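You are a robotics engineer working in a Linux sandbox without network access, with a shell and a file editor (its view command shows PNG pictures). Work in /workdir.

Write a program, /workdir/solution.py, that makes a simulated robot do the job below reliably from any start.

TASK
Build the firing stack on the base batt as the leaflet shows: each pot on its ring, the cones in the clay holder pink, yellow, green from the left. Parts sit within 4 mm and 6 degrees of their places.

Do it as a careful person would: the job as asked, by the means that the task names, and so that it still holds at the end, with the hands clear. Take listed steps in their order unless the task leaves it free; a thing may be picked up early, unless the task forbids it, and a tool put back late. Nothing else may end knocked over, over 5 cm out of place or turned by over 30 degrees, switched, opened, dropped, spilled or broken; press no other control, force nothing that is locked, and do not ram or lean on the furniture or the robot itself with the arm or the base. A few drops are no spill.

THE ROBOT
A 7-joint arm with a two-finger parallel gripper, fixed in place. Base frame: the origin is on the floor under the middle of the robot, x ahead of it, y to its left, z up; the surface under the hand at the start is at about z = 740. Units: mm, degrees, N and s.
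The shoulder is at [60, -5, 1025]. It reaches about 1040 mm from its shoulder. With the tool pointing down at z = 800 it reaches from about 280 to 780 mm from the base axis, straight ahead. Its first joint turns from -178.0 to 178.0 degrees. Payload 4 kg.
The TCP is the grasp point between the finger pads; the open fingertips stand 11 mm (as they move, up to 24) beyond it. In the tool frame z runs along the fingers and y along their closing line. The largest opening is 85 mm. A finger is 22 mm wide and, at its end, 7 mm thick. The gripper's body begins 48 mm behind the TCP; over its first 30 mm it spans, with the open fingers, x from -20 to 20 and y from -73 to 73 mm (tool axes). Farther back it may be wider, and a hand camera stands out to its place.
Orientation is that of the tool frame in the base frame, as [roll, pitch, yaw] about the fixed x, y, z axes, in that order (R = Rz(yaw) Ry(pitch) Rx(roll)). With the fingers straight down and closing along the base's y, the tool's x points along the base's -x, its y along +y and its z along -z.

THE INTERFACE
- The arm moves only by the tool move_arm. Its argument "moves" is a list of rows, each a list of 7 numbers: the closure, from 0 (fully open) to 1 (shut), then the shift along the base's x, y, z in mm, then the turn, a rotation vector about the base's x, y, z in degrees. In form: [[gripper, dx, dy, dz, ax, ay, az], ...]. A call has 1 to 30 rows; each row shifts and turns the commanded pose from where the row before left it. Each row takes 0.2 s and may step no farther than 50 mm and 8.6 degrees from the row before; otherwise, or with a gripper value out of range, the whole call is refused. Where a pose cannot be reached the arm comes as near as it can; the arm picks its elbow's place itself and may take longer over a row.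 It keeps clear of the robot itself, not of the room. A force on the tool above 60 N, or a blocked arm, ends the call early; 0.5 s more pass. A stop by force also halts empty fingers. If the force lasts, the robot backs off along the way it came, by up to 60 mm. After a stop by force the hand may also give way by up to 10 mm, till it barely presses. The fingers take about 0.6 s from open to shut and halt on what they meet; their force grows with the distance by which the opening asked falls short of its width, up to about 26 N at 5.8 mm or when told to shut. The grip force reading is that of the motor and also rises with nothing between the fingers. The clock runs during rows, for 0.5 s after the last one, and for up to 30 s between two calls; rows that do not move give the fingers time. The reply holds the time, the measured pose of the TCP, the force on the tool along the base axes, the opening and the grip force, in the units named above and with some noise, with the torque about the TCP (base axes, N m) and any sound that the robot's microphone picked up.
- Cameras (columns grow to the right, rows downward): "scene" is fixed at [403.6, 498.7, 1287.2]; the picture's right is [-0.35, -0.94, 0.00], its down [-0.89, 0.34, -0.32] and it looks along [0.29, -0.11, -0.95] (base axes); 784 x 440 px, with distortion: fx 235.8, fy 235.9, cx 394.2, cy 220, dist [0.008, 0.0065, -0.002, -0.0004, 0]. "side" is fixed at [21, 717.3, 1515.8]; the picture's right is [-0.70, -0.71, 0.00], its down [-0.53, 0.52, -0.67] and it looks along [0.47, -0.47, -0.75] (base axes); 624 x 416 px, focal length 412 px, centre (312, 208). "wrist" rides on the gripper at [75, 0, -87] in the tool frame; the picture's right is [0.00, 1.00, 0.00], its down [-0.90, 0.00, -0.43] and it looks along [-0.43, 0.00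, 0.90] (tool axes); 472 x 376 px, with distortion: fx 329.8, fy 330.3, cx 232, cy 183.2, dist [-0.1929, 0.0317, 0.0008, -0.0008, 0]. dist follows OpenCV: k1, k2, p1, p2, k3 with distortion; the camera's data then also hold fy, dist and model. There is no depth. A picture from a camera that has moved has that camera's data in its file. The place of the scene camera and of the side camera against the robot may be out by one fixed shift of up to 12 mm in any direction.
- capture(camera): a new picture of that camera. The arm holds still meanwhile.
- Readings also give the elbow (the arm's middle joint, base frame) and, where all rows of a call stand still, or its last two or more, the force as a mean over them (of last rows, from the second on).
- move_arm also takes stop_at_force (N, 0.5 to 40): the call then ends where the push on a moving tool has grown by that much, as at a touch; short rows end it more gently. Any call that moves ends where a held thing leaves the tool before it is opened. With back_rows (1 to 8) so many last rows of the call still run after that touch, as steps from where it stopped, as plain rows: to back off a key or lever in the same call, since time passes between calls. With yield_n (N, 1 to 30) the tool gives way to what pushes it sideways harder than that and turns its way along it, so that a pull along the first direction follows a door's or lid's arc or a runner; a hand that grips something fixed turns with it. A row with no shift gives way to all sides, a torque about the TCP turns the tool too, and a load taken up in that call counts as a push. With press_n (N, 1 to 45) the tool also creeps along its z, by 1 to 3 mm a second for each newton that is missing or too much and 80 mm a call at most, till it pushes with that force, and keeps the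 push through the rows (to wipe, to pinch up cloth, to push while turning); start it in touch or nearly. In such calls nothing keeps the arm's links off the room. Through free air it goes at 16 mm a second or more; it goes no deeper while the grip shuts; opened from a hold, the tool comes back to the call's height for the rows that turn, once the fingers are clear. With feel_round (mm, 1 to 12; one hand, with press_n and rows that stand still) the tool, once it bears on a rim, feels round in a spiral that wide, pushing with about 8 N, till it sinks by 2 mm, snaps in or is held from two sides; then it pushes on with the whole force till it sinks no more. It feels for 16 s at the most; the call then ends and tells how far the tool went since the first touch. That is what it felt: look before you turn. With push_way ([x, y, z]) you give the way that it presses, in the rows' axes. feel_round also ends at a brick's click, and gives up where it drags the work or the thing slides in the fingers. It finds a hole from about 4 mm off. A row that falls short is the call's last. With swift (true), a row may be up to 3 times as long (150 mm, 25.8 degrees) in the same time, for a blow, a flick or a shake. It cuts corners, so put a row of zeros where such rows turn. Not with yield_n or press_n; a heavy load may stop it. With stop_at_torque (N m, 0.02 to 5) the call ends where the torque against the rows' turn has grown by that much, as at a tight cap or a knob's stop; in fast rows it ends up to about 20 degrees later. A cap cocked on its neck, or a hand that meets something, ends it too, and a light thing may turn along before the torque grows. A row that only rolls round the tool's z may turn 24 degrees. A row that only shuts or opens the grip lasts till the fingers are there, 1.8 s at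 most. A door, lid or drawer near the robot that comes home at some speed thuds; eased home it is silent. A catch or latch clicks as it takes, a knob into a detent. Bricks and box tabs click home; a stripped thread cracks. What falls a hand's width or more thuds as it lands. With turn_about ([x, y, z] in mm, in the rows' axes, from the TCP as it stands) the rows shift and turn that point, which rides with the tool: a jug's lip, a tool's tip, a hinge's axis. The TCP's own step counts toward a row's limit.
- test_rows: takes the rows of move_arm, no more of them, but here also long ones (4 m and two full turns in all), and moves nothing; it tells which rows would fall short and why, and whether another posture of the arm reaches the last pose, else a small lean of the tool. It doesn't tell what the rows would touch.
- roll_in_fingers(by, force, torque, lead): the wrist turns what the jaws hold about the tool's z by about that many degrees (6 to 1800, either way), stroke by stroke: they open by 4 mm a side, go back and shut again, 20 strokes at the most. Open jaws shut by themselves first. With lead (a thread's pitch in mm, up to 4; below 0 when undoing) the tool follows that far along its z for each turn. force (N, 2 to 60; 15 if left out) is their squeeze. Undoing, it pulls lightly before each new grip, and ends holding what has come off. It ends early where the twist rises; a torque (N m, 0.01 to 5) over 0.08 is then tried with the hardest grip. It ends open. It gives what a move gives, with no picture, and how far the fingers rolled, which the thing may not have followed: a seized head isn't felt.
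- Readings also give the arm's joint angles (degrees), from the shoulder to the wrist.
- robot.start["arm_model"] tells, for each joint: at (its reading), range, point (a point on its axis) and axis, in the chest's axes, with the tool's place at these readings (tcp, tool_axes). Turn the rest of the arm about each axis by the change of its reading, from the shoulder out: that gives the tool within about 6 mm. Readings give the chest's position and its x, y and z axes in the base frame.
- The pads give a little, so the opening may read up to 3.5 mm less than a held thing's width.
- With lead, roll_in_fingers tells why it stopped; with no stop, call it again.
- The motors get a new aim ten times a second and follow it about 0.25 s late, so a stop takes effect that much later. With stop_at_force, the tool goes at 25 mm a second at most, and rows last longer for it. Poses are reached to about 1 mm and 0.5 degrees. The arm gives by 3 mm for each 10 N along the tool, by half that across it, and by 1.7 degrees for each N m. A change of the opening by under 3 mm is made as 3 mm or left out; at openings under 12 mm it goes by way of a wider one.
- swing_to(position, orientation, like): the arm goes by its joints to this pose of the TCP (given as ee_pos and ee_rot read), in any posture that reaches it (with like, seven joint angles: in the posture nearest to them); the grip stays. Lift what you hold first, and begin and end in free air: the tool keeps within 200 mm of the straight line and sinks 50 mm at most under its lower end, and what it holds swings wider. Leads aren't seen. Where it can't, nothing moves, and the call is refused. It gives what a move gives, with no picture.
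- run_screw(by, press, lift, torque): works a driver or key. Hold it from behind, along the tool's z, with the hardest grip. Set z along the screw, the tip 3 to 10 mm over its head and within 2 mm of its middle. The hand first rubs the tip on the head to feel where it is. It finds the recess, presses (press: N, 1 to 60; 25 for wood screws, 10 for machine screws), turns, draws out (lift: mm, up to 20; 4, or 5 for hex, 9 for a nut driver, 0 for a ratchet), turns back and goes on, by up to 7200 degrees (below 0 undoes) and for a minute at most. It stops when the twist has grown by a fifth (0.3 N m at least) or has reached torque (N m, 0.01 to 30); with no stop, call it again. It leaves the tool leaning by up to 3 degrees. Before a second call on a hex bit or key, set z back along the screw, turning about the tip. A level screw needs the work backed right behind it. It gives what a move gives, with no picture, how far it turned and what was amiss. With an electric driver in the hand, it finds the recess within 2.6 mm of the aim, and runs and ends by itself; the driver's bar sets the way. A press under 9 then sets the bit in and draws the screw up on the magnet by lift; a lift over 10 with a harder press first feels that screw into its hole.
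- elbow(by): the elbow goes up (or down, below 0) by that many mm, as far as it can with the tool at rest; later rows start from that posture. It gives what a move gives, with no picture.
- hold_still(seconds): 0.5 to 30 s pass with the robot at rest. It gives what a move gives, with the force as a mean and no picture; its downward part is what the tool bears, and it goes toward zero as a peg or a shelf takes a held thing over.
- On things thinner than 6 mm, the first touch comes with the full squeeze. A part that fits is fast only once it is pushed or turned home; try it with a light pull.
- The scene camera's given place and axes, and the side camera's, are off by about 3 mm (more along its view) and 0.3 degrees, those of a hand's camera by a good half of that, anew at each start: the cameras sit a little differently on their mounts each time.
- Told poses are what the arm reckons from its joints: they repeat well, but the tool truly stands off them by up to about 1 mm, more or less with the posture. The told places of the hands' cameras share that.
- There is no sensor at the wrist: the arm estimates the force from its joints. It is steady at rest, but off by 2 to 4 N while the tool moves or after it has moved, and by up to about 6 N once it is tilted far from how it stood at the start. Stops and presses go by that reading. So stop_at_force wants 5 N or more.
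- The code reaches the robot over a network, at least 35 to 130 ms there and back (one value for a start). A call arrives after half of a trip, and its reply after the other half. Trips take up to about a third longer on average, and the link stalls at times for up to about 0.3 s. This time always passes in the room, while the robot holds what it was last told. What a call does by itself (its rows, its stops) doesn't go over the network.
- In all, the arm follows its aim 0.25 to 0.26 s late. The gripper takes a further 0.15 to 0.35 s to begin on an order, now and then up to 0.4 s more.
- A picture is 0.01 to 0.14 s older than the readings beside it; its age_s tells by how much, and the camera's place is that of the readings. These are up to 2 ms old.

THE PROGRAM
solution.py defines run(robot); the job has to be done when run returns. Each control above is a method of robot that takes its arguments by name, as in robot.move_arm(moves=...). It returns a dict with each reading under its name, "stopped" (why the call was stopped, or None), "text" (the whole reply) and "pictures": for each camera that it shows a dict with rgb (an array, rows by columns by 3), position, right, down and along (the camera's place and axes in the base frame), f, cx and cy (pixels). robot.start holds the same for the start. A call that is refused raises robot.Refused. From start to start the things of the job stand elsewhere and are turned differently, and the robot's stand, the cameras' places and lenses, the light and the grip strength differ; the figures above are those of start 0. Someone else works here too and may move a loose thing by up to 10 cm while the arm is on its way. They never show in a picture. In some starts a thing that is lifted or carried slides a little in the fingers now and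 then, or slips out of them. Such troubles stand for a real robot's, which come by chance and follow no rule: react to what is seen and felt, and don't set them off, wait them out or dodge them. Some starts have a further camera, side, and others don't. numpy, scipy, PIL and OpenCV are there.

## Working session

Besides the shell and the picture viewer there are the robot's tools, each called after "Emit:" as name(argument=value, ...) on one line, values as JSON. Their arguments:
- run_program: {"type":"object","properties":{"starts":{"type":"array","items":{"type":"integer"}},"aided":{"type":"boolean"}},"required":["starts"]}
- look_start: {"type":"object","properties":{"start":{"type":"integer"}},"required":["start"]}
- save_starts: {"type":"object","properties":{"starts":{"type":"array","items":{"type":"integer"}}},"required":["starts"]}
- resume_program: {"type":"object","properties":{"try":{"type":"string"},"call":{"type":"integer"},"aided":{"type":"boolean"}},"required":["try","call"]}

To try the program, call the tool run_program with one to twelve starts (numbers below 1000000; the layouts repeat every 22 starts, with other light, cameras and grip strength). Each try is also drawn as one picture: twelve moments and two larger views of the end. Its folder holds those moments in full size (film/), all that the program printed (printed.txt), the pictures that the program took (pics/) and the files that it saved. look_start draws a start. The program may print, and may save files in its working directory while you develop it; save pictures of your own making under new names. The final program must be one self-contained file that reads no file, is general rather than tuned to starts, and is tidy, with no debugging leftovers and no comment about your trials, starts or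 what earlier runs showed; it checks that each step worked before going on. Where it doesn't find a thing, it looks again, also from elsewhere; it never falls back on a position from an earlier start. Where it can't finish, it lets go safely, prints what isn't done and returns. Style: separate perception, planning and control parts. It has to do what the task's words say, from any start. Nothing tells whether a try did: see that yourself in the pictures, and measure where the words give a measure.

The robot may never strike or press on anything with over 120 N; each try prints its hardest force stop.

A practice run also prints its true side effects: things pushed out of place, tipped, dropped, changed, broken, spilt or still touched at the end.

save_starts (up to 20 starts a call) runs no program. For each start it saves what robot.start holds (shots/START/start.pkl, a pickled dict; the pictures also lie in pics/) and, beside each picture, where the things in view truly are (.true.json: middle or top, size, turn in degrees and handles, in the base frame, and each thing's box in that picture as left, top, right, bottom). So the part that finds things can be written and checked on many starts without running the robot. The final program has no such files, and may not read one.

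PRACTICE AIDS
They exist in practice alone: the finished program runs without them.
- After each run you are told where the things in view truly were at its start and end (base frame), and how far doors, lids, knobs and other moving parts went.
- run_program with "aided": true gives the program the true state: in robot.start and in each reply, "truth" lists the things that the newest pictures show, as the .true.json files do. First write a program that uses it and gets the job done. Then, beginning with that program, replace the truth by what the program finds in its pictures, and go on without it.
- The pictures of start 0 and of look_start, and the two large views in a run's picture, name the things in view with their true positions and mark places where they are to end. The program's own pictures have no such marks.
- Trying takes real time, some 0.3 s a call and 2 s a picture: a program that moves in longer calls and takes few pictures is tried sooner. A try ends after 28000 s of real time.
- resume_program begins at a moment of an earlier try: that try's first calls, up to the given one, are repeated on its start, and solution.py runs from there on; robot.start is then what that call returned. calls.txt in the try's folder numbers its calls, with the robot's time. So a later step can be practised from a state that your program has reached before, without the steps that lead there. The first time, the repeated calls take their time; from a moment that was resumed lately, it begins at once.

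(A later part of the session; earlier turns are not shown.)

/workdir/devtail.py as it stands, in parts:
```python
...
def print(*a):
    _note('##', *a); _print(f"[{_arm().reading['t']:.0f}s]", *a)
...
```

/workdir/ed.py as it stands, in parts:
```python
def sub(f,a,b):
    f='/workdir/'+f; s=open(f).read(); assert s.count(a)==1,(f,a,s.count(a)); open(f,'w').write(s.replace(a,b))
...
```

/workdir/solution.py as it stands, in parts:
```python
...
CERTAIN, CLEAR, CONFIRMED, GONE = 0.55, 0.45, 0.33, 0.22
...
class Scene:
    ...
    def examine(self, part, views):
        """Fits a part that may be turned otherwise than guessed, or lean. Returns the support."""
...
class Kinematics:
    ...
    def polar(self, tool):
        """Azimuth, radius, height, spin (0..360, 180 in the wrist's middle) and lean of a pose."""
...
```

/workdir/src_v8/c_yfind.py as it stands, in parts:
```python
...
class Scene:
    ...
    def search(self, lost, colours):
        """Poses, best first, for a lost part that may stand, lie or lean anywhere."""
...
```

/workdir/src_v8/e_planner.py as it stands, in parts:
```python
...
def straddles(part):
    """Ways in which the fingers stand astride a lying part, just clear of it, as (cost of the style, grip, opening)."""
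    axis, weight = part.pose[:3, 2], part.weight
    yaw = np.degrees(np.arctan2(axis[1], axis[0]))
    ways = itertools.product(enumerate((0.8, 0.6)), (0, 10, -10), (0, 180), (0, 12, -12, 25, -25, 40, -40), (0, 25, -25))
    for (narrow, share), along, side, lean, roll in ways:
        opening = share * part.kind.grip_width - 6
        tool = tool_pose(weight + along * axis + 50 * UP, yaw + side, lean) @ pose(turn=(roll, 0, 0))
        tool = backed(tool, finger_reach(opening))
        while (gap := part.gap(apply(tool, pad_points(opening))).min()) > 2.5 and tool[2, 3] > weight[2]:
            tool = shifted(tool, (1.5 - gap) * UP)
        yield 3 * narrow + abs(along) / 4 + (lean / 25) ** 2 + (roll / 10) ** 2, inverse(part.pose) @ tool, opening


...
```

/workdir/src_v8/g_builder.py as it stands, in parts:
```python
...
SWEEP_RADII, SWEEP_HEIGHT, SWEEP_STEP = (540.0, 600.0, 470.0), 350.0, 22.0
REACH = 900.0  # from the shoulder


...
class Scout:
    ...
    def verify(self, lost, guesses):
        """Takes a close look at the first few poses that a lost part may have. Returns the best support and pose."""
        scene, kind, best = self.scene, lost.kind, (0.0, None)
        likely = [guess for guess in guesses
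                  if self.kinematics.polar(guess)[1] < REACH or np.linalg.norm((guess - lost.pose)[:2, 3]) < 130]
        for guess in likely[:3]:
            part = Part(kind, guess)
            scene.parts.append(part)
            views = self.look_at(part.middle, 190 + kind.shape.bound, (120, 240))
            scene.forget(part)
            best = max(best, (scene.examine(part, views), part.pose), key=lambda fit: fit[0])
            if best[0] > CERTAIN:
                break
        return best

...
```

```bash
cd /workdir && grep -n "verify\|examine\|find_again\|##\|DROP\|search" runs/048_start2210/notes.txt | cut -c1-170 | tail -50; echo; grep -h "verify" runs/04[3-8]_*/notes.txt | awk '{for(i=1;i<=NF;i++) if($i ~ /^s[0-9]/) print $i}' | sort | uniq -c | awk '{printf "%s:%s ", $2,$1}'
```

```text
528:1667.5 v322 examine short prop s0.40 (486.6 -769.9 753.5) tilt 90 [10s cpu]
529:1682.5 v324 examine short prop s0.32 (491.2 -772.7 773.0) tilt 0 
530:1693.8 v326 examine short prop s0.00 (561.1 -584.2 773.1) tilt 0 
531:1693.8 v326 verify short prop s0.40 (453.6 -771.0 753.5) tilt 90 yaw 92 [20s cpu]
532:1693.8 v326 find_again True short prop (453.6 -771.0 753.5) tilt 90 [28s cpu]
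536:1725.3 v327 verify short prop s0.00  
537:1733.8 v330 search short prop [('(731 -971 754)', 90), ('(749 -971 754)', 90), ('(722 -957 754)', 90)] 
538:1733.8 v330 verify short prop s0.00  
539:1777.0 v344 search short prop [('(520 -847 754)', 90), ('(-291 -986 754)', 90), ('(1 -987 754)', 90)] [13s cpu]
540:1797.5 v346 examine short prop s0.00 (520.6 -877.7 753.5) tilt 90 [10s cpu]
541:1815.3 v348 examine short prop s0.17 (196.8 -465.5 874.7) tilt 19 
542:1815.3 v348 verify short prop s0.17 (195.8 -454.8 843.5) tilt 19 yaw 5 [16s cpu]
543:1815.3 v348 find_again False short prop (453.6 -771.0 753.5) tilt 90 [35s cpu]
544:1815.3 v348 ## Setback: the short prop was not found.
545:1815.3 v348 verify short prop s0.00  
546:1828.7 v351 search short prop [('(713 -1061 754)', 90), ('(639 -962 753)', 90), ('(721 -1072 754)', 90)] [7s cpu]
547:1828.7 v351 verify short prop s0.00  
548:1873.7 v365 search short prop [('(79 -252 754)', 90), ('(103 -252 754)', 90), ('(200 -470 843)', 0)] [12s cpu]
549:1892.4 v367 examine short prop s0.25 (58.5 -250.6 753.5) tilt 90 [10s cpu]
550:1907.5 v369 examine short prop s0.23 (83.7 -250.4 753.5) tilt 90 [10s cpu]
551:1923.9 v371 examine short prop s0.20 (189.6 -464.1 875.9) tilt 0 
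552:1923.9 v371 verify short prop s0.25 (91.5 -250.5 753.5) tilt 90 yaw -90 [26s cpu]
553:1923.9 v371 find_again False short prop (453.6 -771.0 753.5) tilt 90 [46s cpu]
566:1936.3 v373 verify short prop s0.00  
567:1945.8 v376 search short prop [('(673 -1010 754)', 90), ('(710 -1059 754)', 90)] [7s cpu]
568:1945.8 v376 verify short prop s0.00  
569:1980.6 v386 search short prop [('(467 -817 754)', 90), ('(77 -987 754)', 90), ('(487 -795 754)', 90)] [13s cpu]
570:2001.0 v388 examine short prop s0.28 (491.2 -817.7 753.5) tilt 90 [10s cpu]
571:2016.1 v390 examine short prop s0.33 (491.9 -839.9 753.5) tilt 90 [10s cpu]
572:2033.2 v392 examine short prop s0.00 (207.2 -458.6 874.0) tilt 48 
573:2033.2 v392 verify short prop s0.33 (493.0 -806.9 753.5) tilt 90 yaw -2 [26s cpu]
574:2033.2 v392 find_again False short prop (453.6 -771.0 753.5) tilt 90 [46s cpu]
575:2033.2 v392 verify short prop s0.00  
576:2046.5 v395 search short prop [('(711 -1059 754)', 90), ('(638 -961 753)', 90), ('(722 -1072 754)', 90)] [7s cpu]
577:2046.5 v395 verify short prop s0.00  
578:2091.3 v409 search short prop [('(-293 -987 754)', 90), ('(-202 -990 754)', 90), ('(-391 -857 754)', 90)] [13s cpu]
579:2110.3 v411 examine short prop s0.22 (203.5 -461.6 876.1) tilt 0 
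580:2110.3 v411 verify short prop s0.22 (203.5 -461.6 843.1) tilt 0 yaw -0 
581:2110.3 v411 find_again False short prop (453.6 -771.0 753.5) tilt 90 [26s cpu]
582:2110.3 v411 ## Setback: the short prop was not found.
583:2110.3 v411 verify short prop s0.00  
584:2123.8 v414 search short prop [('(713 -1063 754)', 90)] [7s cpu]
585:2123.8 v414 verify short prop s0.00  
586:2169.2 v428 search short prop [('(103 -252 754)', 90), ('(3 -251 754)', 90), ('(125 -252 754)', 90)] [13s cpu]
587:2189.2 v430 examine short prop s0.25 (75.5 -250.8 753.5) tilt 90 [11s cpu]
588:2205.5 v432 examine short prop s0.26 (40.0 -250.4 753.5) tilt 90 [11s cpu]
589:2221.5 v434 examine short prop s0.23 (103.5 -250.2 752.6) tilt 100 [10s cpu]
590:2221.5 v434 verify short prop s0.26 (7.0 -250.4 753.5) tilt 90 yaw 90 [32s cpu]
591:2221.5 v434 find_again False short prop (453.6 -771.0 753.5) tilt 90 [53s cpu]
604:2239.5 v436 ## Not done: back short prop, top shelf.

s0.00:276 s0.02:1 s0.17:1 s0.20:1 s0.21:2 s0.22:3 s0.23:1 s0.24:2 s0.25:4 s0.26:5 s0.27:4 s0.28:6 s0.29:5 s0.30:3 s0.31:3 s0.32:2 s0.33:3 s0.34:3 s0.35:2 s0.36:3 s0.37:3 s0.38:2 s0.39:4 s0.40:1 s0.41:2 s0.42:2 s0.43:1 s0.44:1 s0.48:1 s0.50:1 s0.51:1 s0.52:2 s0.54:2 s0.55:2 s0.56:3 s0.57:6 s0.58:1 s0.59:5 s0.60:4 s0.61:4 s0.62:6 s0.63:5 s0.64:4 s0.65:1 s0.66:3 s0.67:4 s0.68:3 s0.69:9 s0.70:4 s0.71:10 s0.72:10 s0.73:1 s0.74:4 s0.75:4 s0.76:5 s0.77:5 s0.78:3 s0.79:5 s0.80:1 s0.81:5 s0.82:3 s0.83:6 s0.84:2 s0.85:5 s0.86:3 s0.87:2 s0.88:4 s0.89:2 s0.90:5 s0.92:2 s0.93:2 s0.94:1 
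```

```bash
cd /workdir && python3 - <<'E'
import glob,re,numpy as np
for f in sorted(glob.glob('runs/0[2-4]*_*/notes.txt')):
    L=open(f).read().split('\n')
    for i,l in enumerate(L):
        if 'find_again True' in l:
            # last verify
            vs=[x for x in L[max(0,i-12):i] if ' verify ' in x]
            m=re.search(r'find_again True (.*?) \((\S+) (\S+) (\S+)\) tilt (\d+)',l)
            s=[float(re.search(r' s(\d\.\d\d)',v).group(1)) for v in vs if m.group(1) in v]
            if s and max(s[-2:])<0.55 and f>'runs/030':
                nxt=[x[12:75] for x in L[i+1:i+14] if ' take ' in x or '##' in x or 'approach' in x][:2]
                print(f[5:22],m.group(1),s[-2:],round(np.hypot(float(m.group(2))-60,float(m.group(3)))),m.group(4),m.group(5),nxt)
E
```

```text
032_start2203/not tall prop [0.0, 0.34] 492 771.7 88 []
032_start2203/not yellow cone [0.51] 377 763.1 1 ['  track approach shelf ok s0.84 d (-0.2 -0.4 -0.1) (0.0 0.1 0.0', '  track take shelf ok s0.72 d (0.1 0.2 -0.3) (0.1 0.0 -0.1)']
032_start2203/not pink cone [0.53] 394 763.4 17 ['  track approach shelf ok s0.84 d (-0.2 -0.4 -0.1) (0.0 0.1 0.0', '  track take shelf ok s0.72 d (0.1 0.2 -0.3) (0.1 0.0 -0.1)']
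032_start2203/not short prop [0.0, 0.54] 365 753.3 90 []
032_start2203/not short prop [0.0, 0.52] 450 857.0 84 ['  track approach short prop ok s0.50 d (0.4 -0.3 0.0) (-0.0 -0.', '  track take short prop ok s0.56 d (0.8 -0.3 -0.0) (0.0 0.0 0.0']
032_start2205/not yellow cone [0.42, 0.36] 526 763.0 2 ['  track approach tall prop ok s0.94 d (-6.8 8.0 0.0) (0.0 -0.0 ', '  track approach tall prop ok s0.59 d (6.4 -7.3 -0.0) (0.0 -0.0']
032_start2205/not cone holder [0.48] 528 755.8 0 ['  track approach tall prop ok s0.94 d (-6.8 8.0 0.0) (0.0 -0.0 ', '  track approach tall prop ok s0.59 d (6.4 -7.3 -0.0) (0.0 -0.0']
032_start2205/not short prop [0.0, 0.53] 417 755.7 90 ['  track approach tall prop ok s0.89 d (-1.2 0.7 0.0) (-0.0 0.0 ', '  track take tall prop ok s0.83 d (0.6 -0.4 0.0) (0.0 -0.0 0.0)']
032_start2205/not yellow cone [0.5] 526 763.1 2 ['  track approach tall prop LOST s0.15 d (0.0 0.0 0.0) (0.0 -0.0']
032_start2205/not cone holder [0.46] 528 756.0 0 ['  track approach tall prop LOST s0.15 d (0.0 0.0 0.0) (0.0 -0.0', '  track approach tall prop ok s0.53 d (-0.1 0.6 0.0) (-0.0 0.0 ']
032_start2205/not tall prop [0.0, 0.43] 628 756.0 0 ['  track approach tall prop ok s0.53 d (-0.1 0.6 0.0) (-0.0 0.0 ', '## Setback: the hand met something on its way to the tall prop.']
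032_start2205/not yellow cone [0.51] 526 760.8 0 ['  track approach tall prop ok s0.52 d (-1.4 -0.9 0.0) (-0.0 -0.', '## Setback: the hand met something on its way to the tall prop.']
032_start2205/not yellow cone [0.44, 0.0] 527 764.3 1 ['  track approach tall prop LOST s0.33 d (0.0 0.0 0.0) (0.0 -0.0', '## Setback: the tall prop was not found.']
032_start2205/not yellow cone [0.5] 525 763.6 2 ['## Setback: the green cone was not found.']
032_start2205/not yellow cone [0.48] 526 763.5 1 ['## Setback: the green cone was not found.', '## Inspection: the yellow cone is not seen clearly.']
032_start2205/not yellow cone [0.51] 526 761.3 0 ['## Setback: the green cone was not found.', '## Inspection: the yellow cone is not seen clearly.']
032_start2205/not yellow cone [0.52] 525 763.4 2 ['## Setback: the green cone was not found.']
032_start2205/not green cone [0.0, 0.34] 550 761.7 43 ['  track approach green cone LOST s0.12 d (0.0 0.0 0.0) (0.0 -0.', '## Setback: the green cone was not found.']
032_start2205/not yellow cone [0.53] 525 762.6 2 ['  track approach green cone LOST s0.12 d (0.0 0.0 0.0) (0.0 -0.', '## Setback: the green cone was not found.']
032_start2205/not vase [0.0, 0.51] 573 755.5 0 ['  track approach shelf ok s0.80 d (-0.5 -0.2 0.0) (0.0 -0.0 0.0', '  track take shelf ok s0.68 d (-0.1 0.2 -0.2) (0.0 0.0 0.1)']
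032_start770019/n vase [0.0, 0.44] 483 757.8 0 ['  track approach shelf ok s0.82 d (0.5 -1.0 -0.0) (0.0 0.0 0.1)', '  track take shelf ok s0.73 d (-0.2 -0.1 -0.4) (-0.0 -0.1 -0.0)']
032_start770019/n bowl [0.22, 0.39] 492 863.0 59 ['  track approach short prop ok s0.58 d (-0.5 -0.4 -0.0) (0.0 -0', '  track take short prop ok s0.58 d (0.0 0.2 -0.1) (0.0 -0.0 0.4']
033_start3300/not short prop [0.0, 0.49] 557 740.0 0 ['  track approach short prop ok s0.51 d (-0.8 -0.4 0.1) (0.0 -0.', '  track take short prop ok s0.35 d (-0.3 0.0 0.1) (-0.0 -0.0 -0']
033_start3300/not short prop [0.0, 0.53] 311 753.3 90 ['  track approach short prop ok s0.85 d (1.0 1.4 0.4) (0.0 -0.0 ', '  track take short prop ok s0.67 d (-0.1 -1.1 0.9) (-0.0 0.0 -0']
033_start3304/not lid [0.28, 0.54] 497 761.7 23 ['  track approach lid ok s0.77 d (-0.5 -0.1 0.0) (0.0 0.0 0.1)', '  track take lid ok s0.56 d (0.0 0.0 -0.0) (0.0 0.0 0.0)']
033_start3304/not tall prop [0.0, 0.53] 465 753.7 90 ['  track approach tall prop ok s0.66 d (-0.4 0.0 0.1) (-0.0 0.0 ', '  track take tall prop ok s0.77 d (0.2 -0.3 0.8) (-0.0 0.0 0.1)']
033_start3304/not short prop [0.51, 0.0] 539 842.6 0 []
033_start3304/not short prop [0.49, 0.0] 539 842.1 0 []
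033_start3304/not short prop [0.49, 0.0] 540 842.2 0 []
033_start3304/not short prop [0.42, 0.0] 541 842.5 0 []
034_start3308/not pink cone [0.0, 0.44] 570 729.3 73 ['  track approach pink cone LOST s0.29 d (0.0 0.0 0.0) (-0.0 0.0']
034_start3308/not pink cone [0.0, 0.44] 570 732.2 74 ['  track approach pink cone ok s0.64 d (-0.1 0.1 0.0) (0.0 0.0 1', '  track approach pink cone ok s0.87 d (-0.1 0.2 0.1) (-0.0 -0.0']
038_start4415/not jar [0.0, 0.37] 678 761.5 164 ['  track approach jar ok s0.76 d (-0.1 -0.7 0.0) (-0.0 -0.0 0.4)']
038_start4415/not jar [0.0, 0.34] 753 765.3 150 ['  track approach lid LOST s0.00 d (0.0 0.0 0.0) (0.0 0.0 0.0)', '## Setback: the lid was not found.']
038_start4415/not jar [0.32, 0.34] 751 763.9 171 []
038_start4415/not jar [0.0, 0.35] 752 766.0 179 ['  track approach jar ok s0.41 d (-3.1 -4.2 -0.0) (0.0 0.0 0.5)', '  track approach jar ok s0.40 d (-0.1 -0.5 0.0) (0.0 0.0 0.5)']
038_start4415/not jar [0.0, 0.33] 760 765.3 150 []
038_start4415/not tall prop [0.0, 0.49] 739 753.4 90 []
044_start1102/not pink cone [0.29, 0.42] 776 747.4 77 ['  track approach pink cone ok s0.77 d (0.2 0.6 0.0) (0.0 -0.0 1']
044_start1102/not vase [0.0, 0.34] 550 765.0 89 ['  track approach vase LOST s0.18 d (0.0 0.0 0.0) (0.0 0.0 0.0)']
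045_start1104/not yellow cone [0.0, 0.52] 574 746.7 94 ['  track approach yellow cone LOST s0.00 d (0.0 0.0 0.0) (0.0 0.', '## Setback: the yellow cone does not stay in place.']
046_start1108/not pink cone [0.0, 0.36] 425 755.6 0 ['  track approach yellow cone LOST s0.30 d (0.0 0.0 0.0) (-0.0 -']
046_start1111/not pink cone [0.33, 0.33] 474 773.2 72 ['## Inspection: the holder is out of place.', '  track approach pink cone LOST s0.30 d (0.0 0.0 0.0) (-0.0 -0.']
046_start1111/not pink cone [0.0, 0.39] 469 776.6 94 ['  track approach pink cone LOST s0.25 d (0.0 0.0 0.0) (0.0 -0.0']
046_start1111/not pink cone [0.0, 0.39] 415 776.5 94 ['  track approach pink cone ok s0.45 d (-0.9 1.0 0.0) (-0.0 -0.0', '  track take pink cone ok s0.34 d (0.0 -0.8 0.0) (0.0 0.0 1.6)']
046_start1111/not pink cone [0.0, 0.42] 488 776.4 94 ['  track approach pink cone LOST s0.31 d (0.0 0.0 0.0) (-0.0 -0.']
046_start1111/not pink cone [0.0, 0.41] 489 776.5 94 ['  track approach pink cone LOST s0.13 d (0.0 0.0 0.0) (-0.0 0.0']
046_start1111/not pink cone [0.0, 0.41] 488 776.4 94 ['  track approach pink cone ok s0.55 d (1.1 9.1 0.0) (-0.0 0.0 9', '  track approach pink cone ok s0.50 d (-1.8 -6.6 -0.0) (-0.0 -0']
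047_start1109/not yellow cone [0.0, 0.51] 814 745.9 94 ['  track approach yellow cone ok s0.75 d (-0.7 0.5 0.1) (0.0 -0.']
047_start1111/not vase [0.0, 0.54] 563 765.4 90 []
048_start2204/not tall prop [0.0, 0.48] 532 753.5 90 []
048_start2204/not short prop [0.0, 0.5] 572 753.4 90 []
048_start2204/not short prop [0.0, 0.52] 571 753.5 90 ['  track approach short prop ok s0.41 d (-0.8 1.2 0.0) (0.0 -0.0', '  track take short prop ok s0.37 d (-0.3 0.5 0.2) (0.0 -0.0 -0.']
048_start2207/not tall prop [0.0, 0.43] 510 753.4 90 []
048_start2210/not short prop [0.0, 0.25] 317 755.9 91 ['  track approach short prop ok s0.50 d (-1.0 -0.2 -0.1) (0.0 0.']
048_start2210/not short prop [0.02, 0.39] 861 753.4 90 ['  track approach short prop ok s0.46 d (-0.9 0.1 -0.0) (0.0 -0.', '  track approach short prop LOST s0.29 d (0.0 0.0 0.0) (-0.0 -0']
048_start2210/not short prop [0.0, 0.38] 861 740.1 0 ['  track approach short prop LOST s0.29 d (0.0 0.0 0.0) (-0.0 -0', '  track approach short prop ok s0.35 d (-6.4 4.9 -0.0) (-0.0 0.']
048_start2210/not short prop [0.0, 0.35] 861 740.1 0 ['  track approach short prop ok s0.35 d (-6.4 4.9 -0.0) (-0.0 0.', '  track approach short prop LOST s0.32 d (0.0 0.0 0.0) (0.0 0.0']
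048_start2210/not short prop [0.0, 0.34] 861 740.1 0 ['  track approach short prop LOST s0.32 d (0.0 0.0 0.0) (0.0 0.0', '  track approach short prop ok s0.45 d (-0.8 -0.4 0.0) (-0.0 0.']
048_start2210/not short prop [0.0, 0.34] 860 753.4 90 ['  track approach short prop ok s0.45 d (-0.8 -0.4 0.0) (-0.0 0.', '## Setback: the short prop does not stay in place.']
048_start2210/not short prop [0.0, 0.37] 861 740.0 0 ['  track approach short prop ok s0.36 d (-6.8 0.7 -0.0) (-0.0 -0']
048_start2210/not short prop [0.0, 0.39] 876 753.4 90 []
048_start2210/not short prop [0.0, 0.38] 875 753.4 90 ['  track approach short prop ok s0.45 d (-0.3 0.3 0.0) (-0.0 0.0']
048_start2210/not short prop [0.0, 0.37] 887 753.3 90 ['  track approach short prop ok s0.48 d (-0.9 0.3 0.0) (0.0 -0.0', '  track approach short prop LOST s0.33 d (0.0 0.0 0.0) (-0.0 0.']
048_start2210/not short prop [0.0, 0.36] 882 740.1 0 ['  track approach short prop LOST s0.33 d (0.0 0.0 0.0) (-0.0 0.', '  track approach short prop LOST s0.32 d (0.0 0.0 0.0) (-0.0 -0']
048_start2210/not short prop [0.0, 0.4] 866 753.5 90 ['  track approach short prop LOST s0.32 d (0.0 0.0 0.0) (-0.0 -0', '## Setback: the short prop was not found.']
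```

```bash
cd /workdir && python3 - <<'E'
from ed import *
sub('src/g_builder.py','REACH = 900.0  # from the shoulder\n','LEAFLET_RADIUS, REACH = 800.0, 900.0  # from the shoulder\n')
sub('src/g_builder.py','''            best = max(best, (scene.examine(part, views), part.pose), key=lambda fit: fit[0])
''','''            support = scene.examine(part, views)
            if support > CLEAR or self.kinematics.polar(part.pose)[1] < LEAFLET_RADIUS:  # or it may be a drawing
                best = max(best, (support, part.pose), key=lambda fit: fit[0])
''')
sub('src/e_planner.py','''    ways = itertools.product(enumerate((0.8, 0.6)), (0, 10, -10), (0, 180), (0, 12, -12, 25, -25, 40, -40), (0, 25, -25))
''','''    leans, rolls = (0, 12, -12, 25, -25, 40, -40), (0, 25, -25)
    ways = itertools.product(enumerate((0.8, 0.6)), (0, 10, -10), (0, 180), leans, rolls)
''')
E
./build.sh final; awk 'length > 120 {print FILENAME": "FNR": "length}' solution.py; python3 -m pyflakes solution.py 2>&1 | head -3
python3 - <<'E'
import ast,collections
src=open('/workdir/solution.py').read(); t=ast.parse(src)
used=collections.Counter()
for n in ast.walk(t):
    if isinstance(n,ast.Name) and isinstance(n.ctx,ast.Load): used[n.id]+=1
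    if isinstance(n,ast.Attribute) and isinstance(n.ctx,ast.Load): used[n.attr]+=1
for n in ast.walk(t):
    if isinstance(n,(ast.FunctionDef,ast.ClassDef)) and not used[n.name] and not n.name.startswith('__'): print('unused def',n.name)
    if isinstance(n,ast.Name) and isinstance(n.ctx,ast.Store) and not used[n.id] and n.id!='_': print('unused name',n.id,n.lineno)
    if isinstance(n,ast.Attribute) and isinstance(n.ctx,ast.Store) and not used[n.attr]: print('unused attr',n.attr,n.lineno)
for f in ast.walk(t):
    if isinstance(f,ast.FunctionDef):
        loads={n.id for n in ast.walk(f) if isinstance(n,ast.Name) and isinstance(n.ctx,ast.Load)}
        for a in f.args.args:
            if a.arg not in loads and a.arg!='self': print('unused arg',f.name,a.arg)
        for n in ast.walk(f):
            if isinstance(n,ast.Name) and isinstance(n.ctx,ast.Store) and n.id not in loads and n.id!='_': print('unused local',f.name,n.id)
E
grep -n "open(\|truth\|pickle\|print(" solution.py
```

```text
2052 lines
python3.13: No module named pyflakes
1895:    def reopen(self, step):
1897:            self.reopen(later)
2012:                print(f"Inspection: the {step.name} is {'in doubt' if part in doubted else 'out of place'}.")
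2013:                self.reopen(step)
2037:                print(f"Setback: {setback}.")
2049:        print(f"Giving up: {reason}.")
2052:    print(f"Not done: {missing}." if missing else "The stack is built.")
```

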